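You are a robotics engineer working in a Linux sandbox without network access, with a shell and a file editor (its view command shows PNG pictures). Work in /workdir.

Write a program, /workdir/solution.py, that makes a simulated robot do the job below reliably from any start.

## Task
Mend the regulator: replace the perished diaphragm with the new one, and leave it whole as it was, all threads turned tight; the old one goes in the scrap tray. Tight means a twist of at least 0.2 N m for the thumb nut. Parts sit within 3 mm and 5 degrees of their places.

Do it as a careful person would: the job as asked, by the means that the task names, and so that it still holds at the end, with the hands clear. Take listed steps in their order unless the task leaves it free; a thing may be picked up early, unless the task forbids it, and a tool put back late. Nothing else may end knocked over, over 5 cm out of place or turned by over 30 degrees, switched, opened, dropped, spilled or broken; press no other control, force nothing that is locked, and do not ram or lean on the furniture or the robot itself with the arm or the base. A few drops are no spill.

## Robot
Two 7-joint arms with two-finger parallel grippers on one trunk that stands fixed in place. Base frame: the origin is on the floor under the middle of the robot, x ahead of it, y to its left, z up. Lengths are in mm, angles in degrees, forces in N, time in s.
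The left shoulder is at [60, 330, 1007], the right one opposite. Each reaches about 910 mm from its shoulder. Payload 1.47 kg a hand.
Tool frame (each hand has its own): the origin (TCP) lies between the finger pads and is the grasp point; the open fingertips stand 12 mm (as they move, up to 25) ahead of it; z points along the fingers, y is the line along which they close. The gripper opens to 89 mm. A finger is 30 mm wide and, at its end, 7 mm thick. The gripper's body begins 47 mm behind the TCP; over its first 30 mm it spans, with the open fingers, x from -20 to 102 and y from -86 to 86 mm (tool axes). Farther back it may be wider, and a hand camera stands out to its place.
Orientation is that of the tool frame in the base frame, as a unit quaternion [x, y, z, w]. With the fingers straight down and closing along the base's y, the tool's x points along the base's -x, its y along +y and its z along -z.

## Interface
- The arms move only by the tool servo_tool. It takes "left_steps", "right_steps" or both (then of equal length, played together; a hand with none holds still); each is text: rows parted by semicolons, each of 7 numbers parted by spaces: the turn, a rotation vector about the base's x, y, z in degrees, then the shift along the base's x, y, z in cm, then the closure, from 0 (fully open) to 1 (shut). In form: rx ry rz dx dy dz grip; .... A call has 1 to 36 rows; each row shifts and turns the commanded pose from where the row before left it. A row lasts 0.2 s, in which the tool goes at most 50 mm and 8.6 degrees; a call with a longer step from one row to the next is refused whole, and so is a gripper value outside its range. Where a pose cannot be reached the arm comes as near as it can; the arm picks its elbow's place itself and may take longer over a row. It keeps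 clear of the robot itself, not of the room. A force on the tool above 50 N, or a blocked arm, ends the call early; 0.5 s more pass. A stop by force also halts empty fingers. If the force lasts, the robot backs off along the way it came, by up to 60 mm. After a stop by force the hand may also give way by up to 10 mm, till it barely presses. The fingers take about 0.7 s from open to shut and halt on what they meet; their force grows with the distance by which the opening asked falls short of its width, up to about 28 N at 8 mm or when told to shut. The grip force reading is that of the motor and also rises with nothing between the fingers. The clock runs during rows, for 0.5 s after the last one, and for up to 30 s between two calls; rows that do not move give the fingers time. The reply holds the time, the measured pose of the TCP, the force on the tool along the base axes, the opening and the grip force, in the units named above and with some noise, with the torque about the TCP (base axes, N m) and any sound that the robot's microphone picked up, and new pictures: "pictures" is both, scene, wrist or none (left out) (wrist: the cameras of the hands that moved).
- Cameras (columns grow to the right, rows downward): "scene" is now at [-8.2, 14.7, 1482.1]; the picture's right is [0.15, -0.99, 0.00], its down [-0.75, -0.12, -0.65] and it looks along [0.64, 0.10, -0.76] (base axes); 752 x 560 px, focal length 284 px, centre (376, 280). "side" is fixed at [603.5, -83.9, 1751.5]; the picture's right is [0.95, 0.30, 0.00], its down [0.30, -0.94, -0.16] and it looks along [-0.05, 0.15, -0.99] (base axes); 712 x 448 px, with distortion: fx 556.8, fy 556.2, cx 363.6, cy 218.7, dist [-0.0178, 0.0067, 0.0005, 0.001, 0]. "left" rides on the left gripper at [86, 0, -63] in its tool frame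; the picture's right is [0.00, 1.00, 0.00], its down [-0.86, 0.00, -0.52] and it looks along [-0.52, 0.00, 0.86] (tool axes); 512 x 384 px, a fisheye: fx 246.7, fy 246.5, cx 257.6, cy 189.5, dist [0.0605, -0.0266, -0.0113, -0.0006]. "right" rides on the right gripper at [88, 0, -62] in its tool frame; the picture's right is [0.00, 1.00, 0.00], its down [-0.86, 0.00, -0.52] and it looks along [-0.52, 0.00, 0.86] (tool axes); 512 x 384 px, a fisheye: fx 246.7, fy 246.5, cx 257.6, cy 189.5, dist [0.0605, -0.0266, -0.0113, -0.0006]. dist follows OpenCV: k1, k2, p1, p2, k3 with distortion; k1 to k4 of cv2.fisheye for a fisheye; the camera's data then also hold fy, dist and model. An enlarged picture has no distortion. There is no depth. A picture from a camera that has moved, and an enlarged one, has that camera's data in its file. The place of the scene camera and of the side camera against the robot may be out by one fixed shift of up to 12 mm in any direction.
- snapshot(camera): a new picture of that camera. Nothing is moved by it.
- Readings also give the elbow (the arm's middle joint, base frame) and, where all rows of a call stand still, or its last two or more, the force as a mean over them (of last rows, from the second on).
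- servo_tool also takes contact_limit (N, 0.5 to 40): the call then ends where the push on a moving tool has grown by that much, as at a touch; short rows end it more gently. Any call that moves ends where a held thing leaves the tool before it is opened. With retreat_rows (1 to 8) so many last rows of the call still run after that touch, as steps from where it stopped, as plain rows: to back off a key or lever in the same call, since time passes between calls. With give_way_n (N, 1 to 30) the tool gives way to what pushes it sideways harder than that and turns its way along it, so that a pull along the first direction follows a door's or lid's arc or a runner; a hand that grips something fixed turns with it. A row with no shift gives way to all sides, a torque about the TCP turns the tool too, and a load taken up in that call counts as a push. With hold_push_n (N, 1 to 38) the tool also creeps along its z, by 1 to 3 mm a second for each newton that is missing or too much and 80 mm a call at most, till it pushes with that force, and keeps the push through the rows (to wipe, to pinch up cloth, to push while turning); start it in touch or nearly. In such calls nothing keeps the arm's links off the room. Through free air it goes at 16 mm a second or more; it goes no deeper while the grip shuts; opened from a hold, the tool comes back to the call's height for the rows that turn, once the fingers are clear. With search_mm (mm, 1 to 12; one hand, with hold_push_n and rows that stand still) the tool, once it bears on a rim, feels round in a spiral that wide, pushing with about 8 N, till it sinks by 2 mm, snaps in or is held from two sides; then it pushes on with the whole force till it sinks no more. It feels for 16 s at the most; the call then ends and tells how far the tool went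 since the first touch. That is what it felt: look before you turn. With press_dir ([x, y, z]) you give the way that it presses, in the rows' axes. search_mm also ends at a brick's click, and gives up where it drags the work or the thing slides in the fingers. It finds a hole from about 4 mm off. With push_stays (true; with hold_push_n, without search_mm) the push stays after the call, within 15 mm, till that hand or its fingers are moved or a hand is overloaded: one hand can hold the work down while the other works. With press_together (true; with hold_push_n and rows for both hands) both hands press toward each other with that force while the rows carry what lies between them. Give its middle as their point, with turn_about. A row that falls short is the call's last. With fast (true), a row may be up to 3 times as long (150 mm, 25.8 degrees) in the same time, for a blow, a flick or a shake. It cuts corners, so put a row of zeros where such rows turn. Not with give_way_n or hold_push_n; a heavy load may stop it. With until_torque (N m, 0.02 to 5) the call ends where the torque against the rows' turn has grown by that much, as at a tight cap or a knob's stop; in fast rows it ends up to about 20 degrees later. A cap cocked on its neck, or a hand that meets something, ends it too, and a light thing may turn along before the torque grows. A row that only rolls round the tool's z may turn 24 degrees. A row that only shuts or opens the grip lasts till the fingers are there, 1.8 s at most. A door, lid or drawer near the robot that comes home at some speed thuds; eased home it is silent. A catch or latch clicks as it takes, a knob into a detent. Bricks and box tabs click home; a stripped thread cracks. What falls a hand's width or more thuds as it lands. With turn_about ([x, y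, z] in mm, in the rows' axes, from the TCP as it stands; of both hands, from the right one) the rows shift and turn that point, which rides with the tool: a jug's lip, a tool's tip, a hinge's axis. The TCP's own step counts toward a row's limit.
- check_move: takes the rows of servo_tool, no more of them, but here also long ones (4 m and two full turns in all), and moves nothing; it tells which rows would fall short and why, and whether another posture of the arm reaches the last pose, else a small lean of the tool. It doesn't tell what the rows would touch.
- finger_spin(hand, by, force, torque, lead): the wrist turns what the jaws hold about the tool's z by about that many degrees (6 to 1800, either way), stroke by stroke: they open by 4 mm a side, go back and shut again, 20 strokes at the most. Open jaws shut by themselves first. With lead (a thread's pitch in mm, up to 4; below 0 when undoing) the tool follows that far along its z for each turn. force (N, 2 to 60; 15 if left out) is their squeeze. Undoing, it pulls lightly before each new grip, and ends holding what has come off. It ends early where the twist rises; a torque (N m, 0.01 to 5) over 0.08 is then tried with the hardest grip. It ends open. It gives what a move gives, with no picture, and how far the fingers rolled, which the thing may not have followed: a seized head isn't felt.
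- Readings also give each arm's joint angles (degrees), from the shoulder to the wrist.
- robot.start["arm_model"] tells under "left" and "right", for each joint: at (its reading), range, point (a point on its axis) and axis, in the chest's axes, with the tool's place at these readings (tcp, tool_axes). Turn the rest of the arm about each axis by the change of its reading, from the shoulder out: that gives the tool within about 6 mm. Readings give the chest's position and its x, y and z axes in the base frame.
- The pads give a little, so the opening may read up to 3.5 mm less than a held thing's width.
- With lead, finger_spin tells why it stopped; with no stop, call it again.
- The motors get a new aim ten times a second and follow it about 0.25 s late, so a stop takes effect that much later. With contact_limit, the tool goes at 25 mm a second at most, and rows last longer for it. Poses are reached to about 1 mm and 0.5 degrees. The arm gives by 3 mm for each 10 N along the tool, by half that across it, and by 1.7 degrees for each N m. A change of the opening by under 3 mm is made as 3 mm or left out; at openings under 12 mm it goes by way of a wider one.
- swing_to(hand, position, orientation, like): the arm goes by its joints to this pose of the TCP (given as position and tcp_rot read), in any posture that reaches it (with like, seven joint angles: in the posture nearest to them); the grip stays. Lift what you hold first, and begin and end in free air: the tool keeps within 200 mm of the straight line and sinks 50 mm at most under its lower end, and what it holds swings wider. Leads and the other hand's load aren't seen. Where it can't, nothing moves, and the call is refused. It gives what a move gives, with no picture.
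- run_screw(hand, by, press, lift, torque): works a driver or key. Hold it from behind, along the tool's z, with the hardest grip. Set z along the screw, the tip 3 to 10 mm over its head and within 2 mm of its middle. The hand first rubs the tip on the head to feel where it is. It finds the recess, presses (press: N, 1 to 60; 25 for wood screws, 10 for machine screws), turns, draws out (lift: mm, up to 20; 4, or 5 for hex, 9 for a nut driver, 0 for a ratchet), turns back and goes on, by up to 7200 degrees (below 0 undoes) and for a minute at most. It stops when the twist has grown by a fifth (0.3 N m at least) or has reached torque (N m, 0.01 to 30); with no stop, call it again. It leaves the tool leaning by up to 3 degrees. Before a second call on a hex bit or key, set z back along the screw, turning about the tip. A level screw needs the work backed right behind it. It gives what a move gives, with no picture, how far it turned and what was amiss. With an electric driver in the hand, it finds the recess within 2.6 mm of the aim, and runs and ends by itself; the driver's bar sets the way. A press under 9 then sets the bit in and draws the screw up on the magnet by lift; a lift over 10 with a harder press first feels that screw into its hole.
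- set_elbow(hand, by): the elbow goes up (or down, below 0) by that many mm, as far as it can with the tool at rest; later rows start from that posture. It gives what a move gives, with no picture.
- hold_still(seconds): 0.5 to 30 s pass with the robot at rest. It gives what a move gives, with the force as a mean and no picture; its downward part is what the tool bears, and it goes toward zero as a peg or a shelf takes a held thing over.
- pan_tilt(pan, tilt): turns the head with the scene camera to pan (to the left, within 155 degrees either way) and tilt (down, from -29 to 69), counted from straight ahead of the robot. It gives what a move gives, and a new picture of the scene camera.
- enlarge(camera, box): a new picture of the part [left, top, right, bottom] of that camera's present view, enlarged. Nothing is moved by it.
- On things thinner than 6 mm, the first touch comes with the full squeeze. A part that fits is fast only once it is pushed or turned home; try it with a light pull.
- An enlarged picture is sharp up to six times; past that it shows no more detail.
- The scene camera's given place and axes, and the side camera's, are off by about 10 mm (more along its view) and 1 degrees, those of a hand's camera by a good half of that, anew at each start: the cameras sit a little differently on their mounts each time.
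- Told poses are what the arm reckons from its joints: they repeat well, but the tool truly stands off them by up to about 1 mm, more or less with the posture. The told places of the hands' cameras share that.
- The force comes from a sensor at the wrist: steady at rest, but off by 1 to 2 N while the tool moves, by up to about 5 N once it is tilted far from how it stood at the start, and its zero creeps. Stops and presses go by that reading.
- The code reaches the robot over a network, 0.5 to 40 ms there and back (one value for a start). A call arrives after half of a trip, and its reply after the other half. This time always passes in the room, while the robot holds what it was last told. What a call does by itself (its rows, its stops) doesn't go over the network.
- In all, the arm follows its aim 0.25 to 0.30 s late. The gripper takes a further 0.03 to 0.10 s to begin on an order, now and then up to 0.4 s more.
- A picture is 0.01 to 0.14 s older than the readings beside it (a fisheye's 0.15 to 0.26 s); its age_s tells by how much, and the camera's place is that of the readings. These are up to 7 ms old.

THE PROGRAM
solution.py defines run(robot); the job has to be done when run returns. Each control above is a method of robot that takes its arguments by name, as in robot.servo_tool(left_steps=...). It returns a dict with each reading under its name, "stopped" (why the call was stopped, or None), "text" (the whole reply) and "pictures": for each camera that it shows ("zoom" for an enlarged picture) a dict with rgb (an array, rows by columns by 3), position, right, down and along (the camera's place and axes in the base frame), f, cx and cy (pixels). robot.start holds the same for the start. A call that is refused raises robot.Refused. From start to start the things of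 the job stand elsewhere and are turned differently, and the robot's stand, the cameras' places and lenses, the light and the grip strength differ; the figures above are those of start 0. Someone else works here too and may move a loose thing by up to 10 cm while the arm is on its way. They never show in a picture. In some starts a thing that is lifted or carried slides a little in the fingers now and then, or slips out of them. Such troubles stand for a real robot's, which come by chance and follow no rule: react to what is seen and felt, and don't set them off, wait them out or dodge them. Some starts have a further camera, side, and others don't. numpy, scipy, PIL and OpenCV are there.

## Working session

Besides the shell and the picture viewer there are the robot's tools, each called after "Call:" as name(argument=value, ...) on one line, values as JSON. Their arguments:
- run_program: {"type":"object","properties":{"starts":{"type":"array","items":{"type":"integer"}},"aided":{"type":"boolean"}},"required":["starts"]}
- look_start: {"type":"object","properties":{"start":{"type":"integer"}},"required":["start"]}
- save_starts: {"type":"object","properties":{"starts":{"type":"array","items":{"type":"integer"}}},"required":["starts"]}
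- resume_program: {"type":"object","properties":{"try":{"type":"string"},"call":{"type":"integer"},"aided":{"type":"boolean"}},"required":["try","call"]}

Start 0 reads:
time: 0.0
left_position: [354.4, 165.0, 1109.6]
left_tcp_rot: [0.002, 1.0, -0.002, 0.001]
left_force: [0.0, 0.0, 0.0]
left_wrist_torque: [0.0, 0.0, 0.0]
left_width: 88.7
left_finger_force: 0.1
left_joint angles: [61.0, -29.7, -22.9, 118.6, -11.1, 89.0, -139.1]
left_elbow: [28.0, 429.9, 1284.9]
right_position: [342.6, -189.1, 1118.3]
right_tcp_rot: [0.0, 1.0, 0.0, 0.0]
right_force: [0.0, 0.0, 0.0]
right_wrist_torque: [0.0, 0.0, 0.0]
right_width: 88.7
right_finger_force: 0.0
right_joint angles: [67.1, -35.6, -26.8, 119.5, -15.2, 93.0, -136.2]
right_elbow: [29.8, -461.1, 1271.9]
chest position: [-0.1, -0.0, 1007.0]
chest axes: [[1.0, -0.0004, 0.0], [0.0004, 1.0, 0.0], [0.0, 0.0, 1.0]]
head pan, tilt: [8.9, 49.6]
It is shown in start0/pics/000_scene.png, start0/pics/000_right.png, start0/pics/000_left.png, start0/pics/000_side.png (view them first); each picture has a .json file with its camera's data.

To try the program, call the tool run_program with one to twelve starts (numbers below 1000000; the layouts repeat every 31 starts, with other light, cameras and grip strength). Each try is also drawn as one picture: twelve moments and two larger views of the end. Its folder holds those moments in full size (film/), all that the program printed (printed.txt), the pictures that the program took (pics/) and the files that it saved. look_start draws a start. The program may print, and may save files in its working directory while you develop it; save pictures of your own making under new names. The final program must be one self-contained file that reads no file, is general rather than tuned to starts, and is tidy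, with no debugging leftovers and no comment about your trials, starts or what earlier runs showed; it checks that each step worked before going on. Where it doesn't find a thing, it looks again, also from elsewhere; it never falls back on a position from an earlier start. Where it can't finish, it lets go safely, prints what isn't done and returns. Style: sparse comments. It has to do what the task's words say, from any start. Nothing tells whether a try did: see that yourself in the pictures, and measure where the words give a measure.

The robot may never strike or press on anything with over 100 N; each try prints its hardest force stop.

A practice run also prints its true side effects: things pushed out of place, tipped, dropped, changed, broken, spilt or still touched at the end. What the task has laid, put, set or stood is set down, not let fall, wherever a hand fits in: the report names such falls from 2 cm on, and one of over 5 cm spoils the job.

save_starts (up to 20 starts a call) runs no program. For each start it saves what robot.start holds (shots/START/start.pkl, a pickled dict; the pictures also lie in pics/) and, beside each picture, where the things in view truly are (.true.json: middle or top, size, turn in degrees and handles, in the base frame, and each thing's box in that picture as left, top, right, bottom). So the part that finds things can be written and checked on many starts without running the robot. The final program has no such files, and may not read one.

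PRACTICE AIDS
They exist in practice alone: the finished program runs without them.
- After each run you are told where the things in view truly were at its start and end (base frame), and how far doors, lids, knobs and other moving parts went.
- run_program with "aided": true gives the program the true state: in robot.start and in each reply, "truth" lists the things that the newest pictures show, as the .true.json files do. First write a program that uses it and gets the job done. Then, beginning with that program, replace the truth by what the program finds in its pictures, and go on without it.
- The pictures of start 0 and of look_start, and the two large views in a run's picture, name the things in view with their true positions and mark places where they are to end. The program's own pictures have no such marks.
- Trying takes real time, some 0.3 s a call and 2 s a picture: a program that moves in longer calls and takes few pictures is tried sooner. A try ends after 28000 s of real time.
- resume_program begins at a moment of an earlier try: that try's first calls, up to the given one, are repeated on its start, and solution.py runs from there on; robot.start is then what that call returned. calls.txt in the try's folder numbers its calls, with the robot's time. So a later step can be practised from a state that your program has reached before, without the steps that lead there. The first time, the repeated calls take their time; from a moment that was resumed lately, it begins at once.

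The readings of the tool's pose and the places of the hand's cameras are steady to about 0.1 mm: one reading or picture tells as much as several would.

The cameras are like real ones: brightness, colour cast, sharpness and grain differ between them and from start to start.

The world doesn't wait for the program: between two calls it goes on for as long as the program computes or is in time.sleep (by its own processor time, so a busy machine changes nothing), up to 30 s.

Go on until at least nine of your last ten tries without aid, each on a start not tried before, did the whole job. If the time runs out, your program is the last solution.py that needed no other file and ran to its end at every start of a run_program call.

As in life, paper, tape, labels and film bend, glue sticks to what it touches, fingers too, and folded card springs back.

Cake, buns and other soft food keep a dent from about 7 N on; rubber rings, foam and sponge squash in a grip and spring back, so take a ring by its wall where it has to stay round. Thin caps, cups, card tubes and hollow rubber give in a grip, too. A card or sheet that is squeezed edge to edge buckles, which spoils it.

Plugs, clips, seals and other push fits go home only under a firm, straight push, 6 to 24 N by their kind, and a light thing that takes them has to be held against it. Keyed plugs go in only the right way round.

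```bash
cd /workdir; ls -laR . | head -50; cat start0/pics/*.json; nproc; free -g; python3 -V
```

```text
.:
total 16
drwxr-xr-x  4 agent agent 4096 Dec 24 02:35 .
drwxr-xr-x 22 root  root  4096 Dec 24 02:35 ..
drwxr-xr-x  2 agent agent 4096 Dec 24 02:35 pics
drwxr-xr-x  3 agent agent 4096 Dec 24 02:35 start0

./pics:
total 8
drwxr-xr-x 2 agent agent 4096 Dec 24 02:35 .
drwxr-xr-x 4 agent agent 4096 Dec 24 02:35 ..

./start0:
total 12
drwxr-xr-x 3 agent agent 4096 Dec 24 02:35 .
drwxr-xr-x 4 agent agent 4096 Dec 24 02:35 ..
drwxr-xr-x 2 agent agent 4096 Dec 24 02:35 pics

./start0/pics:
total 1644
drwxr-xr-x 2 agent agent   4096 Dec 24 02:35 .
drwxr-xr-x 3 agent agent   4096 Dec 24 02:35 ..
-rw-r--r-- 1 agent agent    273 Jan  1  1970 000_left.json
-rw-r--r-- 1 agent agent 284019 Jan  1  1970 000_left.png
-rw-r--r-- 1 agent agent    271 Jan  1  1970 000_right.json
-rw-r--r-- 1 agent agent 279571 Jan  1  1970 000_right.png
-rw-r--r-- 1 agent agent    191 Jan  1  1970 000_scene.json
-rw-r--r-- 1 agent agent 636680 Jan  1  1970 000_scene.png
-rw-r--r-- 1 agent agent    271 Jan  1  1970 000_side.json
-rw-r--r-- 1 agent agent 447621 Jan  1  1970 000_side.png
{"position": [267.5, 165.7, 1173.1], "right": [0.0034, 1.0, -0.0039], "down": [0.8553, -0.0008, 0.5182], "along": [0.5182, -0.0051, -0.8553], "f": 246.7, "cx": 257.6, "cy": 189.5, "fy": 246.5, "dist": [0.0605, -0.0266, -0.0113, -0.0006], "model": "fisheye", "age_s": 0.183}{"position": [254.5, -190.0, 1180.3], "right": [-0.0003, 1.0, -0.0013], "down": [0.856, 0.0009, 0.5169], "along": [0.5169, -0.001, -0.856], "f": 246.7, "cx": 257.6, "cy": 189.5, "fy": 246.5, "dist": [0.0605, -0.0266, -0.0113, -0.0006], "model": "fisheye", "age_s": 0.201}{"position": [-8.2, 14.7, 1482.1], "right": [0.1545, -0.988, 0.0], "down": [-0.752,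 -0.1176, -0.6485], "along": [0.6408, 0.1002, -0.7612], "f": 283.9, "cx": 376.0, "cy": 280.0, "age_s": 0.04}{"position": [603.5, -83.9, 1751.5], "right": [0.9527, 0.304, 0.0], "down": [0.3002, -0.9406, -0.1586], "along": [-0.0482, 0.1511, -0.9873], "f": 556.8, "cx": 363.6, "cy": 218.7, "fy": 556.2, "dist": [-0.0178, 0.0067, 0.0005, 0.001, 0], "model": "radial", "age_s": 0.114}2
               total        used        free      shared  buff/cache   available
Mem:               3           0           3           0           0           3
Swap:              0           0           0
Python 3.13.15
```

View /workdir/start0/pics/000_scene.png

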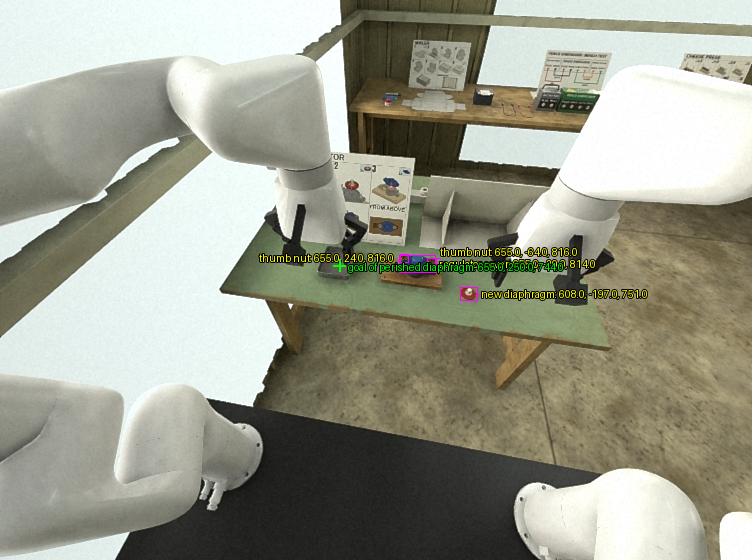

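View /workdir/start0/pics/000_right.png

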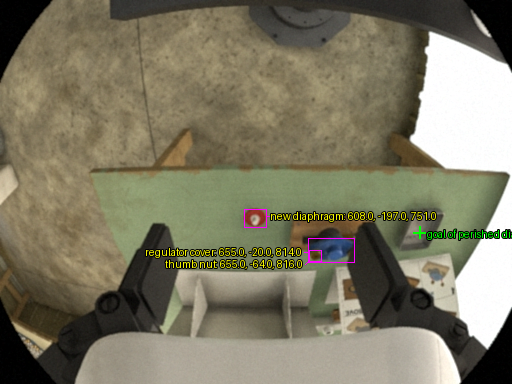

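View /workdir/start0/pics/000_left.png

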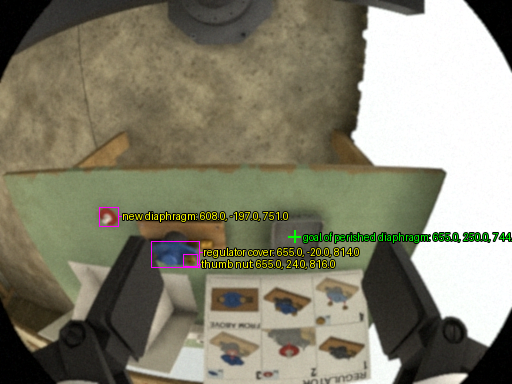

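View /workdir/start0/pics/000_side.png

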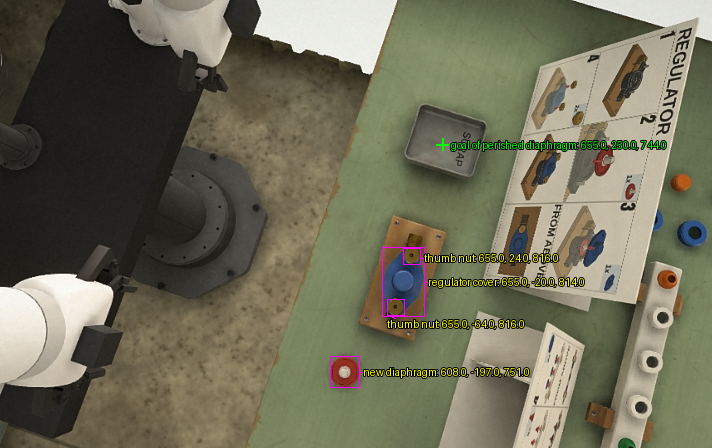

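```bash
cd /workdir; cat > solution.py <<'EOF'
import numpy as np
def run(robot):
    s = robot.start
    for k, v in s.items():
        if k != 'pictures':
            print(k, ':', v)
    print({k: {a: (b if a != 'rgb' else b.shape) for a, b in v.items()} for k, v in s['pictures'].items()})
    r = robot.enlarge(camera='side', box=[480, 10, 712, 320])
    print(r['text'])
    print({k: {a: (b if a != 'rgb' else b.shape) for a, b in v.items()} for k, v in r['pictures'].items()})
    r = robot.enlarge(camera='side', box=[340, 205, 470, 350])
    r = robot.enlarge(camera='scene', box=[320, 145, 430, 255])
    r = robot.enlarge(camera='scene', box=[365, 230, 490, 320])
    r = robot.enlarge(camera='left', box=[195, 260, 380, 384])
    print({k: {a: (b if a != 'rgb' else b.shape) for a, b in v.items()} for k, v in r['pictures'].items()})
    print(dir(robot))
EOF
```

```text
(no output)
```

Call:
run_program(starts=[0], aided=true)

```text
start 0: the program ran to its end; ended at 0 s after 5 calls; force stops 0; side effects: none; picture: runs/001_start0/film.png
truly, at the start (base frame, mm): new diaphragm middle [608.0, -197.0, 751.0], turned -146.0 degrees; regulator cover middle [655.0, -20.0, 814.0], turned -90.0 degrees; thumb nut middle [655.0, 24.0, 816.0], turned -90.0 degrees; thumb nut middle [655.0, -64.0, 816.0], turned -90.0 degrees; scrap top [655.0, 250.0, 744.0], turned -90.0 degrees
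truly, at the end (base frame, mm): new diaphragm middle [608.0, -197.0, 751.0], turned -146.0 degrees; regulator cover middle [655.0, -20.0, 814.0], turned -90.0 degrees; thumb nut middle [655.0, 24.0, 816.0], turned -90.0 degrees; thumb nut middle [655.0, -64.0, 816.0], turned -90.0 degrees; scrap top [655.0, 250.0, 744.0], turned -90.0 degrees
e], 'tcp': [342.6, -188.9, 111.3], 'tool_axes': [[-1.0, -0.0011, 0.0004], [-0.0011, 1.0, 0.0001], [-0.0004, 0.0001, -1.0]]}}
{'scene': {'position': array([  -8.2,   14.7, 1482.1]), 'right': array([ 0.1545, -0.988 ,  0.    ]), 'down': array([-0.752 , -0.1176, -0.6485]), 'along': array([ 0.6408,  0.1002, -0.7612]), 'f': 283.9, 'cx': 376.0, 'cy': 280.0, 'age_s': 0.04, 'rgb': (560, 752, 3)}, 'right': {'position': array([ 254.5, -190. , 1180.3]), 'right': array([-3.0e-04,  1.0e+00, -1.3e-03]), 'down': array([0.856 , 0.0009, 0.5169]), 'along': array([ 0.5169, -0.001 , -0.856 ]), 'f': 246.7, 'cx': 257.6, 'cy': 189.5, 'fy': 246.5, 'dist': array([ 0.0605, -0.0266, -0.0113, -0.0006]), 'model': 'fisheye', 'age_s': 0.201, 'rgb': (384, 512, 3)}, 'left': {'position': array([ 267.5,  165.7, 1173.1]), 'right': array([ 0.0034,  1.    , -0.0039]), 'down': array([ 8.553e-01, -8.000e-04,  5.182e-01]), 'along': array([ 0.5182, -0.0051, -0.8553]), 'f': 246.7, 'cx': 257.6, 'cy': 189.5, 'fy': 246.5, 'dist': array([ 0.0605, -0.0266, -0.0113, -0.0006]), 'model': 'fisheye', 'age_s': 0.183, 'rgb': (384, 512, 3)}, 'side': {'position': array([ 603.5,  -83.9, 1751.5]), 'right': array([0.9527, 0.304 , 0.    ]), 'down': array([ 0.3002, -0.9406, -0.1586]), 'along': array([-0.0482,  0.1511, -0.9873]), 'f': 556.8, 'cx': 363.6, 'cy': 218.7, 'fy': 556.2, 'dist': array([-0.0178,  0.0067,  0.0005,  0.001 ,  0.    ]), 'model': 'radial', 'age_s': 0.114, 'rgb': (448, 712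, 3)}}
1.44 times; it has an f, cx and cy of its own
{'zoom': {'position': array([ 603.5,  -83.9, 1751.5]), 'right': array([0.9527, 0.304 , 0.    ]), 'down': array([ 0.3002, -0.9406, -0.1586]), 'along': array([-0.0482,  0.1511, -0.9873]), 'f': 800.6, 'cx': 178.5, 'cy': 302.6, 'age_s': 0.117, 'rgb': (449, 712, 3)}}
{'zoom': {'position': array([ 267.4,  165.9, 1173.1]), 'right': array([ 0.003 ,  1.    , -0.0038]), 'down': array([ 8.554e-01, -6.000e-04,  5.179e-01]), 'along': array([ 0.5179, -0.0048, -0.8554]), 'f': 509.8, 'cx': 163.3, 'cy': -96.3, 'age_s': 0.173, 'rgb': (512, 512, 3)}}
['Refused', '__class__', '__delattr__', '__dict__', '__dir__', '__doc__', '__eq__', '__firstlineno__', '__format__', '__ge__', '__getattr__', '__getattribute__', '__getstate__', '__gt__', '__hash__', '__init__', '__init_subclass__', '__le__', '__lt__', '__module__', '__ne__', '__new__', '__reduce__', '__reduce_ex__', '__repr__', '__setattr__', '__sizeof__', '__static_attributes__', '__str__', '__subclasshook__', '__weakref__', '_answer', '_n', 'start']
```

Call:
save_starts(starts=[0,1,2,3,4,5,6,7,8,9,10,11,12,13,14,15])

```text
shots/0: start.pkl, pics/000_scene.true.json, pics/000_right.true.json, pics/000_left.true.json, pics/000_side.true.json
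shots/1: start.pkl, pics/000_scene.true.json, pics/000_right.true.json, pics/000_left.true.json, pics/000_side.true.json
shots/2: start.pkl, pics/000_scene.true.json, pics/000_right.true.json, pics/000_left.true.json, pics/000_side.true.json
shots/3: start.pkl, pics/000_scene.true.json, pics/000_right.true.json, pics/000_left.true.json, pics/000_side.true.json
shots/4: start.pkl, pics/000_scene.true.json, pics/000_right.true.json, pics/000_left.true.json, pics/000_side.true.json
shots/5: start.pkl, pics/000_scene.true.json, pics/000_right.true.json, pics/000_left.true.json, pics/000_side.true.json
shots/6: start.pkl, pics/000_scene.true.json, pics/000_right.true.json, pics/000_left.true.json, pics/000_side.true.json
shots/7: start.pkl, pics/000_scene.true.json, pics/000_right.true.json, pics/000_left.true.json, pics/000_side.true.json
shots/8: start.pkl, pics/000_scene.true.json, pics/000_right.true.json, pics/000_left.true.json, pics/000_side.true.json
shots/9: start.pkl, pics/000_scene.true.json, pics/000_right.true.json, pics/000_left.true.json, pics/000_side.true.json
shots/10: start.pkl, pics/000_scene.true.json, pics/000_right.true.json, pics/000_left.true.json, pics/000_side.true.json
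shots/11: start.pkl, pics/000_scene.true.json, pics/000_right.true.json, pics/000_left.true.json, pics/000_side.true.json
shots/12: start.pkl, pics/000_scene.true.json, pics/000_right.true.json, pics/000_left.true.json, pics/000_side.true.json
shots/13: start.pkl, pics/000_scene.true.json, pics/000_right.true.json, pics/000_left.true.json, pics/000_side.true.json
shots/14: start.pkl, pics/000_scene.true.json, pics/000_right.true.json, pics/000_left.true.json, pics/000_side.true.json
shots/15: start.pkl, pics/000_scene.true.json, pics/000_right.true.json, pics/000_left.true.json, pics/000_side.true.json
```

```bash
cd /workdir; ls -R runs/001_start0; cat runs/001_start0/printed.txt | head -40 | cut -c1-2500; cat runs/001_start0/calls.txt; cat shots/0/pics/000_side.true.json; ls shots/*/pics | head -30
```

```text
runs/001_start0:
calls.txt
film
film.png
pics
printed.txt
solution.py

runs/001_start0/film:
00_0s.png
01_0s.png
02_0s.png
03_0s.png
04_0s.png
05_0s.png
06_0s.png
07_0s.png
08_0s.png
09_0s.png
10_0s.png
11_0s.png

runs/001_start0/pics:
000_left.json
000_left.png
000_right.json
000_right.png
000_scene.json
000_scene.png
000_side.json
000_side.png
001_zoom.json
001_zoom.png
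002_zoom.json
002_zoom.png
003_zoom.json
003_zoom.png
004_zoom.json
004_zoom.png
005_zoom.json
005_zoom.png
stopped : None
text : time: 0.0
left_position: [354.4, 165.0, 1109.6]
left_tcp_rot: [0.002, 1.0, -0.002, 0.001]
left_force: [0.0, 0.0, 0.0]
left_wrist_torque: [0.0, 0.0, 0.0]
left_width: 88.7
left_finger_force: 0.1
left_joint angles: [61.0, -29.7, -22.9, 118.6, -11.1, 89.0, -139.1]
left_elbow: [28.0, 429.9, 1284.9]
right_position: [342.6, -189.1, 1118.3]
right_tcp_rot: [0.0, 1.0, 0.0, 0.0]
right_force: [0.0, 0.0, 0.0]
right_wrist_torque: [0.0, 0.0, 0.0]
right_width: 88.7
right_finger_force: 0.0
right_joint angles: [67.1, -35.6, -26.8, 119.5, -15.2, 93.0, -136.2]
right_elbow: [29.8, -461.1, 1271.9]
chest position: [-0.1, -0.0, 1007.0]
chest axes: [[1.0, -0.0004, 0.0], [0.0004, 1.0, 0.0], [0.0, 0.0, 1.0]]
head pan, tilt: [8.9, 49.6]
time : 0.0
left_position : [354.4, 165.0, 1109.6]
left_tcp_rot : [0.002, 1.0, -0.002, 0.001]
left_force : [0.0, 0.0, 0.0]
left_wrist_torque : [0.0, 0.0, 0.0]
left_width : 88.7
left_finger_force : 0.1
left_joint angles : [61.0, -29.7, -22.9, 118.6, -11.1, 89.0, -139.1]
left_elbow : [28.0, 429.9, 1284.9]
right_position : [342.6, -189.1, 1118.3]
right_tcp_rot : [0.0, 1.0, 0.0, 0.0]
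right_force : [0.0, 0.0, 0.0]
right_wrist_torque : [0.0, 0.0, 0.0]
right_width : 88.7
right_finger_force : 0.0
right_joint angles : [67.1, -35.6, -26.8, 119.5, -15.2, 93.0, -136.2]
right_elbow : [29.8, -461.1, 1271.9]
chest position : [-0.1, -0.0, 1007.0]
chest axes : [[1.0, -0.0004, 0.0], [0.0004, 1.0, 0.0], [0.0, 0.0, 1.0]]
1 0.1 s enlarge
2 0.1 s enlarge
3 0.1 s enlarge
4 0.2 s enlarge
5 0.2 s enlarge
{"time_s": 0.0, "things": [{"name": "new diaphragm", "centre": [608.0, -197.0, 751.0], "size": [51.0, 51.0, 22.0], "yaw": -146.0, "tilt": 0, "foot_top_z": [740.0, 762.0], "box": [330, 356, 359, 387]}, {"name": "regulator cover", "centre": [655.0, -20.0, 814.0], "size": [114.0, 64.0, 28.0], "yaw": -90.0, "tilt": 0, "foot_top_z": [800.0, 828.0], "box": [382, 247, 424, 316]}, {"name": "thumb nut", "centre": [655.0, 24.0, 816.0], "size": [26.0, 25.0, 16.0], "yaw": -90.0, "tilt": 0, "foot_top_z": [808.0, 824.0], "box": [403, 248, 420, 264]}, {"name": "thumb nut", "centre": [655.0, -64.0, 816.0], "size": [26.0, 25.0, 16.0], "yaw": -90.0, "tilt": 0, "foot_top_z": [808.0, 824.0], "box": [387, 299, 404, 315]}, {"name": "scrap", "top": [655.0, 250.0, 744.0], "size": [104.0, 124.0], "yaw": -90.0}]}shots/0/pics:
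000_left.json
000_left.png
000_left.true.json
000_right.json
000_right.png
000_right.true.json
000_scene.json
000_scene.png
000_scene.true.json
000_side.json
000_side.png
000_side.true.json

shots/1/pics:
000_left.json
000_left.png
000_left.true.json
000_right.json
000_right.png
000_right.true.json
000_scene.json
000_scene.png
000_scene.true.json
000_side.json
000_side.png
000_side.true.json

shots/10/pics:
000_left.json
```

```bash
cd /workdir; sed -n '40,60p' runs/001_start0/printed.txt | cut -c1-3500
```

```text
chest axes : [[1.0, -0.0004, 0.0], [0.0004, 1.0, 0.0], [0.0, 0.0, 1.0]]
head pan, tilt : [8.9, 49.6]
truth : [{'name': 'new diaphragm', 'centre': [608.0, -197.0, 751.0], 'size': [51.0, 51.0, 22.0], 'yaw': -146.0, 'tilt': 0, 'foot_top_z': [740.0, 762.0]}, {'name': 'regulator cover', 'centre': [655.0, -20.0, 814.0], 'size': [114.0, 64.0, 28.0], 'yaw': -90.0, 'tilt': 0, 'foot_top_z': [800.0, 828.0]}, {'name': 'thumb nut', 'centre': [655.0, 24.0, 816.0], 'size': [26.0, 25.0, 16.0], 'yaw': -90.0, 'tilt': 0, 'foot_top_z': [808.0, 824.0]}, {'name': 'thumb nut', 'centre': [655.0, -64.0, 816.0], 'size': [26.0, 25.0, 16.0], 'yaw': -90.0, 'tilt': 0, 'foot_top_z': [808.0, 824.0]}, {'name': 'scrap', 'top': [655.0, 250.0, 744.0], 'size': [104.0, 124.0], 'yaw': -90.0}]
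arm_model : {'left': {'at': [61.04, -29.71, -22.92, 118.63, -11.06, 88.97, -139.09], 'range': [[-175.0, 175.0], [-116.0, 118.0], [-175.0, 175.0], [-3.0, 181.0], [-175.0, 175.0], [-95.0, 178.0], [-175.0, 175.0]], 'point': [[60.0, 330.0, 0.0], [60.0, 330.0, 0.0], [-10.3, 457.1, 254.5], [27.9, 430.2, 278.4], [296.9, 215.8, 349.2], [296.9, 215.8, 349.2], [354.3, 165.7, 252.4]], 'axis': [[0.0, 0.0, -1.0], [0.8749, 0.4842, 0.0], [0.24, -0.4336, -0.8685], [0.6421, 0.7419, -0.193], [-0.7541, 0.6566, 0.0154], [0.6567, 0.7542, -0.0013], [-0.0011, 0.0026, 1.0]], 'slides': [False, False, False, False, False, False, False], 'tcp': [354.5, 165.3, 102.6], 'tool_axes': [[-1.0, 0.0023, -0.0011], [0.0023, 1.0, -0.0026], [0.0011, -0.0026, -1.0]]}, 'right': {'at': [67.08, -35.63, -26.83, 119.47, -15.25, 93.04, -136.15], 'range': [[-175.0, 175.0], [-116.0, 118.0], [-175.0, 175.0], [-3.0, 181.0], [-175.0, 175.0], [-95.0, 178.0], [-175.0, 175.0]], 'point': [[60.0, -330.0, 0.0], [60.0, -330.0, 0.0], [-6.5, -487.2, 238.2], [30.2, -461.4, 265.4], [287.9, -241.6, 358.2], [287.9, -241.6, 358.2], [342.6, -188.9, 261.1]], 'axis': [[0.0, 0.0, 1.0], [-0.9211, 0.3894, 0.0], [-0.2268, -0.5365, 0.8128], [-0.679, 0.6854, 0.2629], [0.7195, 0.6925, 0.0527], [-0.6935, 0.7204, 0.0003], [-0.0004, 0.0001, -1.0]], 'slides': [False, False, False, False, False, False, False], 'tcp': [342.6, -188.9, 111.3], 'tool_axes': [[-1.0, -0.0011, 0.0004], [-0.0011, 1.0, 0.0001], [-0.0004, 0.0001, -1.0]]}}
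{'scene': {'position': array([  -8.2,   14.7, 1482.1]), 'right': array([ 0.1545, -0.988 ,  0.    ]), 'down': array([-0.752 , -0.1176, -0.6485]), 'along': array([ 0.6408,  0.1002, -0.7612]), 'f': 283.9, 'cx': 376.0, 'cy': 280.0, 'age_s': 0.04, 'rgb': (560, 752, 3)}, 'right': {'position': array([ 254.5, -190. , 1180.3]), 'right': array([-3.0e-04,  1.0e+00, -1.3e-03]), 'down': array([0.856 , 0.0009, 0.5169]), 'along': array([ 0.5169, -0.001 , -0.856 ]), 'f': 246.7, 'cx': 257.6, 'cy': 189.5, 'fy': 246.5, 'dist': array([ 0.0605, -0.0266, -0.0113, -0.0006]), 'model': 'fisheye', 'age_s': 0.201, 'rgb': (384, 512, 3)}, 'left': {'position': array([ 267.5,  165.7, 1173.1]), 'right': array([ 0.0034,  1.    , -0.0039]), 'down': array([ 8.553e-01, -8.000e-04,  5.182e-01]), 'along': array([ 0.5182, -0.0051, -0.8553]), 'f': 246.7, 'cx': 257.6, 'cy': 189.5, 'fy': 246.5, 'dist': array([ 0.0605, -0.0266, -0.0113, -0.0006]), 'model': 'fisheye', 'age_s': 0.183, 'rgb': (384, 512, 3)}, 'side': {'position': array([ 603.5,  -83.9, 1751.5]), 'right': array([0.9527, 0.304 , 0.    ]), 'down': array([ 0.3002, -0.9406, -0.1586]), 'along': array([-0.0482,  0.1511, -0.9873]), 'f': 556.8, 'cx': 363.6, 'cy': 218.7, 'fy': 556.2, 'dist': array([-0.0178,  0.0067,  0.0005,  0.001 ,  0.    ]), 'model': 'radial', 'age_s': 0.114, 'rgb': (448, 712, 3)}}
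1.44 times; it has an f, cx and cy of its own
{'zoom': {'position': array([ 603.5,  -83.9, 1751.5]), 'right': array([0.9527, 0.304 , 0.    ]), 'down': array([ 0.3002, -0.9406, -0.1586]), 'along': array([-0.0482,  0.1511, -0.9873]), 'f': 800.6, 'cx': 178.5, 'cy': 302.6, 'age_s': 0.117, 'rgb': (449, 712, 3)}}
{'zoom': {'position': array([ 267.4,  165.9, 1173.1]), 'right': array([ 0.003 ,  1.    , -0.0038]), 'down': array([ 8.554e-01, -6.000e-04,  5.179e-01]), 'along': array([ 0.5179, -0.0048, -0.8554]), 'f': 509.8, 'cx': 163.3, 'cy': -96.3, 'age_s': 0.173, 'rgb': (512, 512, 3)}}
['Refused', '__class__', '__delattr__', '__dict__', '__dir__', '__doc__', '__eq__', '__firstlineno__', '__format__', '__ge__', '__getattr__', '__getattribute__', '__getstate__', '__gt__', '__hash__', '__init__', '__init_subclass__', '__le__', '__lt__', '__module__', '__ne__', '__new__', '__reduce__', '__reduce_ex__', '__repr__', '__setattr__', '__sizeof__', '__static_attributes__', '__str__', '__subclasshook__', '__weakref__', '_answer', '_n', 'start']
```

View /workdir/runs/001_start0/pics/001_zoom.png

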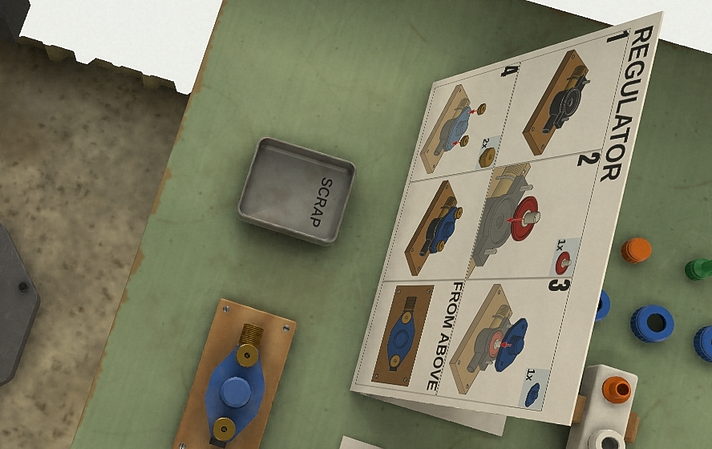

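View /workdir/runs/001_start0/pics/002_zoom.png

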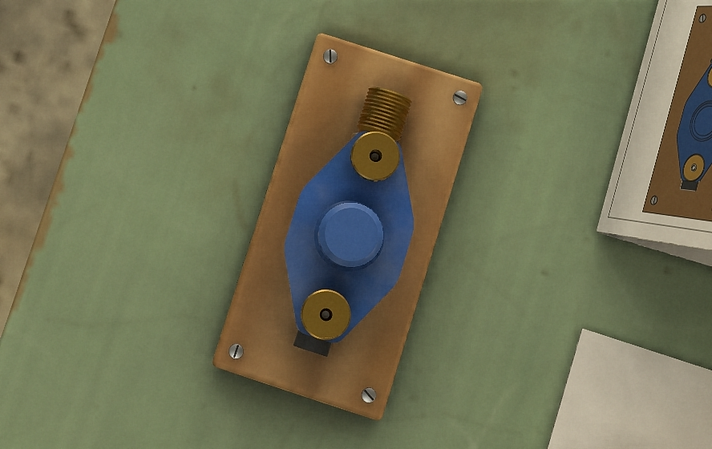

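View /workdir/runs/001_start0/pics/004_zoom.png

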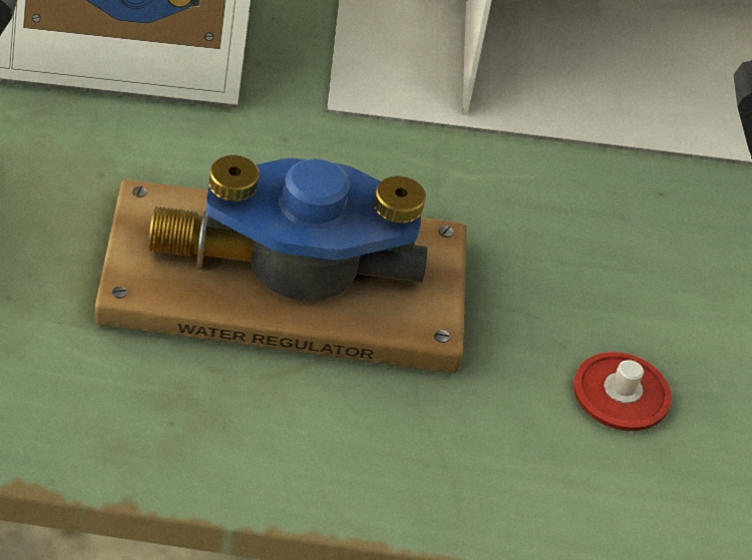

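View /workdir/runs/001_start0/pics/005_zoom.png

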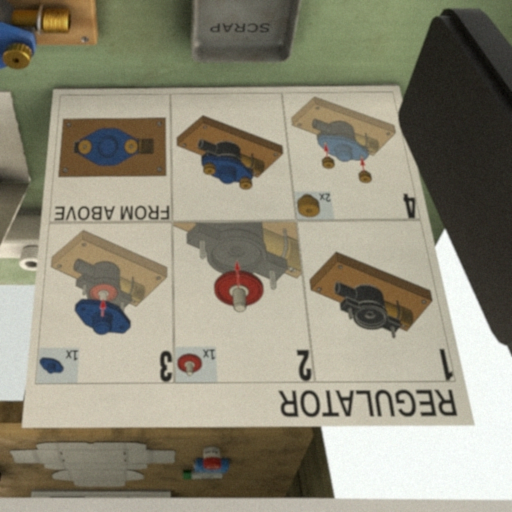

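```bash
cd /workdir; cat > tools_sheet.py <<'EOF'
import sys, json, glob, pickle, numpy as np, cv2, os
ims=[]
for s in range(16):
    d=pickle.load(open(f'shots/{s}/start.pkl','rb'))
    th={}
    allt=[]
    for f in glob.glob(f'shots/{s}/pics/*.true.json'):
        for t in json.load(open(f))['things']:
            key=(t['name'],tuple(t.get('centre',t.get('top'))))
            th[key]=t
    print(s, list(d['pictures']), d['left_position'], d['right_position'], d['head pan, tilt'], d['chest position'])
    for k,t in sorted(th.items()): print('    ',k,t['size'],t['yaw'],t.get('foot_top_z'))
    im=d['pictures']['scene']['rgb'][:,:,::-1].copy()
    cv2.putText(im,str(s),(10,40),0,1.5,(0,0,255),3)
    ims.append(cv2.resize(im,(500,372),interpolation=cv2.INTER_AREA))
cv2.imwrite('sheet.png',np.vstack([np.hstack(ims[i*4:i*4+4]) for i in range(4)]))
EOF
python3 tools_sheet.py
```

```text
0 ['scene', 'right', 'left', 'side'] [354.4, 165.0, 1109.6] [342.6, -189.1, 1118.3] [8.9, 49.6] [-0.1, -0.0, 1007.0]
     ('new diaphragm', (608.0, -197.0, 751.0)) [51.0, 51.0, 22.0] -146.0 [740.0, 762.0]
     ('regulator cover', (655.0, -20.0, 814.0)) [114.0, 64.0, 28.0] -90.0 [800.0, 828.0]
     ('scrap', (655.0, 250.0, 744.0)) [104.0, 124.0] -90.0 None
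     ('thumb nut', (655.0, -64.0, 816.0)) [26.0, 25.0, 16.0] -90.0 [808.0, 824.0]
     ('thumb nut', (655.0, 24.0, 816.0)) [26.0, 25.0, 16.0] -90.0 [808.0, 824.0]
1 ['scene', 'right', 'left', 'side'] [448.0, 292.5, 1016.0] [373.8, -114.8, 1081.2] [16.4, 49.1] [0.0, -0.0, 1006.7]
     ('new diaphragm', (617.0, -86.0, 751.0)) [51.0, 51.0, 22.0] -117.0 [740.0, 762.0]
     ('regulator cover', (705.0, 80.0, 814.0)) [114.0, 64.0, 28.0] -90.0 [800.0, 828.0]
     ('scrap', (705.0, 350.0, 744.0)) [104.0, 124.0] -90.0 None
     ('scrap tray', (705.0, 350.0, 754.0)) [110.0, 130.0, 28.0] -90.0 [740.0, 768.0]
     ('thumb nut', (705.0, 36.0, 816.0)) [26.0, 25.0, 16.0] -90.0 [808.0, 824.0]
     ('thumb nut', (705.0, 124.0, 816.0)) [26.0, 25.0, 16.0] -90.0 [808.0, 824.0]
2 ['scene', 'right', 'left', 'side'] [435.7, 156.1, 1047.6] [448.0, -212.7, 1080.2] [0.4, 35.8] [-0.0, 0.0, 1007.0]
     ('new diaphragm', (744.0, -109.0, 751.0)) [51.0, 51.0, 22.0] -40.0 [740.0, 762.0]
     ('regulator cover', (655.0, -120.0, 814.0)) [114.0, 64.0, 28.0] -90.0 [800.0, 828.0]
     ('scrap', (655.0, 150.0, 744.0)) [104.0, 124.0] -90.0 None
     ('scrap tray', (655.0, 150.0, 754.0)) [110.0, 130.0, 28.0] -90.0 [740.0, 768.0]
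     ('thumb nut', (655.0, -164.0, 816.0)) [26.0, 25.0, 16.0] -90.0 [808.0, 824.0]
     ('thumb nut', (655.0, -76.0, 816.0)) [26.0, 25.0, 16.0] -90.0 [808.0, 824.0]
3 ['scene', 'right', 'left', 'side'] [356.6, 162.8, 1095.8] [380.9, -94.0, 1062.5] [3.1, 48.1] [-0.1, 0.0, 1006.9]
     ('new diaphragm', (626.0, -127.0, 751.0)) [51.0, 51.0, 22.0] 99.0 [740.0, 762.0]
     ('regulator cover', (655.0, 30.0, 814.0)) [114.0, 64.0, 28.0] -90.0 [800.0, 828.0]
     ('scrap', (655.0, 300.0, 744.0)) [104.0, 124.0] -90.0 None
     ('thumb nut', (655.0, -14.0, 816.0)) [26.0, 25.0, 16.0] -90.0 [808.0, 824.0]
     ('thumb nut', (655.0, 74.0, 816.0)) [26.0, 25.0, 16.0] -90.0 [808.0, 824.0]
4 ['scene', 'right', 'left', 'side'] [441.4, 138.7, 1024.9] [362.2, -148.2, 1084.2] [9.3, 38.4] [-0.0, -0.1, 1006.9]
     ('new diaphragm', (608.0, -302.0, 751.0)) [51.0, 51.0, 22.0] -122.0 [740.0, 762.0]
     ('regulator cover', (655.0, -20.0, 814.0)) [114.0, 64.0, 28.0] -90.0 [800.0, 828.0]
     ('scrap', (655.0, 250.0, 744.0)) [104.0, 124.0] -90.0 None
     ('scrap tray', (655.0, 250.0, 754.0)) [110.0, 130.0, 28.0] -90.0 [740.0, 768.0]
     ('thumb nut', (655.0, -64.0, 816.0)) [26.0, 25.0, 16.0] -90.0 [808.0, 824.0]
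     ('thumb nut', (655.0, 24.0, 816.0)) [26.0, 25.0, 16.0] -90.0 [808.0, 824.0]
5 ['scene', 'right', 'left', 'side'] [429.8, 171.2, 1052.2] [421.4, -191.4, 1057.5] [-5.9, 41.0] [0.0, 0.1, 1007.1]
     ('new diaphragm', (593.0, -282.0, 751.0)) [51.0, 51.0, 22.0] -88.0 [740.0, 762.0]
     ('regulator cover', (655.0, -70.0, 814.0)) [114.0, 64.0, 28.0] -90.0 [800.0, 828.0]
     ('scrap', (655.0, 200.0, 744.0)) [104.0, 124.0] -90.0 None
     ('scrap tray', (655.0, 200.0, 754.0)) [110.0, 130.0, 28.0] -90.0 [740.0, 768.0]
     ('thumb nut', (655.0, -114.0, 816.0)) [26.0, 25.0, 16.0] -90.0 [808.0, 824.0]
     ('thumb nut', (655.0, -26.0, 816.0)) [26.0, 25.0, 16.0] -90.0 [808.0, 824.0]
6 ['scene', 'right', 'left', 'side'] [339.8, 195.0, 1115.6] [372.8, -120.2, 1110.0] [7.5, 48.8] [0.1, 0.1, 1007.0]
     ('new diaphragm', (532.0, 21.0, 751.0)) [51.0, 51.0, 22.0] -68.0 [740.0, 762.0]
     ('regulator cover', (655.0, 30.0, 814.0)) [114.0, 64.0, 28.0] -90.0 [800.0, 828.0]
     ('scrap', (655.0, 300.0, 744.0)) [104.0, 124.0] -90.0 None
     ('thumb nut', (655.0, -14.0, 816.0)) [26.0, 25.0, 16.0] -90.0 [808.0, 824.0]
     ('thumb nut', (655.0, 74.0, 816.0)) [26.0, 25.0, 16.0] -90.0 [808.0, 824.0]
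7 ['scene', 'right', 'left', 'side'] [358.6, 156.8, 1097.6] [418.8, -196.9, 1085.4] [8.9, 48.8] [-0.1, 0.2, 1006.8]
     ('new diaphragm', (683.0, -165.0, 751.0)) [51.0, 51.0, 22.0] -160.0 [740.0, 762.0]
     ('regulator cover', (655.0, -20.0, 814.0)) [114.0, 64.0, 28.0] -90.0 [800.0, 828.0]
     ('scrap', (655.0, 250.0, 744.0)) [104.0, 124.0] -90.0 None
     ('thumb nut', (655.0, -64.0, 816.0)) [26.0, 25.0, 16.0] -90.0 [808.0, 824.0]
     ('thumb nut', (655.0, 24.0, 816.0)) [26.0, 25.0, 16.0] -90.0 [808.0, 824.0]
8 ['scene', 'right', 'left', 'side'] [423.8, 185.5, 1027.5] [414.4, -205.2, 1082.7] [5.2, 47.2] [-0.1, 0.2, 1006.8]
     ('new diaphragm', (658.0, -162.0, 751.0)) [51.0, 51.0, 22.0] 103.0 [740.0, 762.0]
     ('regulator cover', (655.0, -20.0, 814.0)) [114.0, 64.0, 28.0] -90.0 [800.0, 828.0]
     ('scrap', (655.0, 250.0, 744.0)) [104.0, 124.0] -90.0 None
     ('scrap tray', (655.0, 250.0, 754.0)) [110.0, 130.0, 28.0] -90.0 [740.0, 768.0]
     ('thumb nut', (655.0, -64.0, 816.0)) [26.0, 25.0, 16.0] -90.0 [808.0, 824.0]
     ('thumb nut', (655.0, 24.0, 816.0)) [26.0, 25.0, 16.0] -90.0 [808.0, 824.0]
9 ['scene', 'right', 'left', 'side'] [381.1, 89.5, 1100.7] [432.0, -287.4, 1031.6] [-1.5, 47.3] [0.1, 0.1, 1007.0]
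     ('new diaphragm', (641.0, -302.0, 751.0)) [51.0, 51.0, 22.0] 60.0 [740.0, 762.0]
     ('regulator cover', (655.0, -120.0, 814.0)) [114.0, 64.0, 28.0] -90.0 [800.0, 828.0]
     ('scrap', (655.0, 150.0, 744.0)) [104.0, 124.0] -90.0 None
     ('thumb nut', (655.0, -164.0, 816.0)) [26.0, 25.0, 16.0] -90.0 [808.0, 824.0]
     ('thumb nut', (655.0, -76.0, 816.0)) [26.0, 25.0, 16.0] -90.0 [808.0, 824.0]
10 ['scene', 'right', 'left', 'side'] [358.5, 157.2, 1091.2] [367.7, -135.9, 1109.9] [10.0, 38.6] [0.1, 0.1, 1007.1]
     ('new diaphragm', (748.0, -90.0, 751.0)) [51.0, 51.0, 22.0] 157.0 [740.0, 762.0]
     ('regulator cover', (655.0, -20.0, 814.0)) [114.0, 64.0, 28.0] -90.0 [800.0, 828.0]
     ('scrap', (655.0, 250.0, 744.0)) [104.0, 124.0] -90.0 None
     ('thumb nut', (655.0, -64.0, 816.0)) [26.0, 25.0, 16.0] -90.0 [808.0, 824.0]
     ('thumb nut', (655.0, 24.0, 816.0)) [26.0, 25.0, 16.0] -90.0 [808.0, 824.0]
11 ['scene', 'right', 'left', 'side'] [426.2, 178.8, 1062.4] [408.5, -217.2, 1030.9] [6.1, 47.9] [-0.2, -0.1, 1007.1]
     ('new diaphragm', (646.0, -216.0, 751.0)) [51.0, 51.0, 22.0] 128.0 [740.0, 762.0]
     ('regulator cover', (655.0, -20.0, 814.0)) [114.0, 64.0, 28.0] -90.0 [800.0, 828.0]
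     ('scrap', (655.0, 250.0, 744.0)) [104.0, 124.0] -90.0 None
     ('scrap tray', (655.0, 250.0, 754.0)) [110.0, 130.0, 28.0] -90.0 [740.0, 768.0]
     ('thumb nut', (655.0, -64.0, 816.0)) [26.0, 25.0, 16.0] -90.0 [808.0, 824.0]
     ('thumb nut', (655.0, 24.0, 816.0)) [26.0, 25.0, 16.0] -90.0 [808.0, 824.0]
12 ['scene', 'right', 'left', 'side'] [440.3, 142.5, 1031.9] [370.3, -127.6, 1091.4] [9.8, 48.7] [-0.0, 0.0, 1007.2]
     ('new diaphragm', (659.0, -186.0, 751.0)) [51.0, 51.0, 22.0] 79.0 [740.0, 762.0]
     ('regulator cover', (655.0, -20.0, 814.0)) [114.0, 64.0, 28.0] -90.0 [800.0, 828.0]
     ('scrap', (655.0, 250.0, 744.0)) [104.0, 124.0] -90.0 None
     ('scrap tray', (655.0, 250.0, 754.0)) [110.0, 130.0, 28.0] -90.0 [740.0, 768.0]
     ('thumb nut', (655.0, -64.0, 816.0)) [26.0, 25.0, 16.0] -90.0 [808.0, 824.0]
     ('thumb nut', (655.0, 24.0, 816.0)) [26.0, 25.0, 16.0] -90.0 [808.0, 824.0]
13 ['scene', 'right', 'left', 'side'] [363.0, 147.5, 1106.2] [445.0, -241.9, 1084.4] [1.0, 48.1] [0.1, -0.1, 1006.9]
     ('new diaphragm', (641.0, -281.0, 751.0)) [51.0, 51.0, 22.0] -6.0 [740.0, 762.0]
     ('regulator cover', (655.0, -70.0, 814.0)) [114.0, 64.0, 28.0] -90.0 [800.0, 828.0]
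     ('scrap', (655.0, 200.0, 744.0)) [104.0, 124.0] -90.0 None
     ('thumb nut', (655.0, -114.0, 816.0)) [26.0, 25.0, 16.0] -90.0 [808.0, 824.0]
     ('thumb nut', (655.0, -26.0, 816.0)) [26.0, 25.0, 16.0] -90.0 [808.0, 824.0]
14 ['scene', 'right', 'left', 'side'] [367.2, 135.1, 1096.9] [415.4, -206.0, 1041.6] [1.1, 47.1] [-0.1, -0.2, 1007.0]
     ('new diaphragm', (727.0, -198.0, 751.0)) [51.0, 51.0, 22.0] -78.0 [740.0, 762.0]
     ('regulator cover', (655.0, -20.0, 814.0)) [114.0, 64.0, 28.0] -90.0 [800.0, 828.0]
     ('scrap', (655.0, 250.0, 744.0)) [104.0, 124.0] -90.0 None
     ('thumb nut', (655.0, -64.0, 816.0)) [26.0, 25.0, 16.0] -90.0 [808.0, 824.0]
     ('thumb nut', (655.0, 24.0, 816.0)) [26.0, 25.0, 16.0] -90.0 [808.0, 824.0]
15 ['scene', 'right', 'left', 'side'] [433.2, 162.9, 1057.9] [404.8, -223.8, 1060.6] [2.8, 35.7] [0.0, 0.1, 1007.0]
     ('new diaphragm', (601.0, -419.0, 751.0)) [51.0, 51.0, 22.0] -113.0 [740.0, 762.0]
     ('regulator cover', (655.0, -70.0, 814.0)) [114.0, 64.0, 28.0] -90.0 [800.0, 828.0]
     ('scrap', (655.0, 200.0, 744.0)) [104.0, 124.0] -90.0 None
     ('scrap tray', (655.0, 200.0, 754.0)) [110.0, 130.0, 28.0] -90.0 [740.0, 768.0]
     ('thumb nut', (655.0, -114.0, 816.0)) [26.0, 25.0, 16.0] -90.0 [808.0, 824.0]
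     ('thumb nut', (655.0, -26.0, 816.0)) [26.0, 25.0, 16.0] -90.0 [808.0, 824.0]
```

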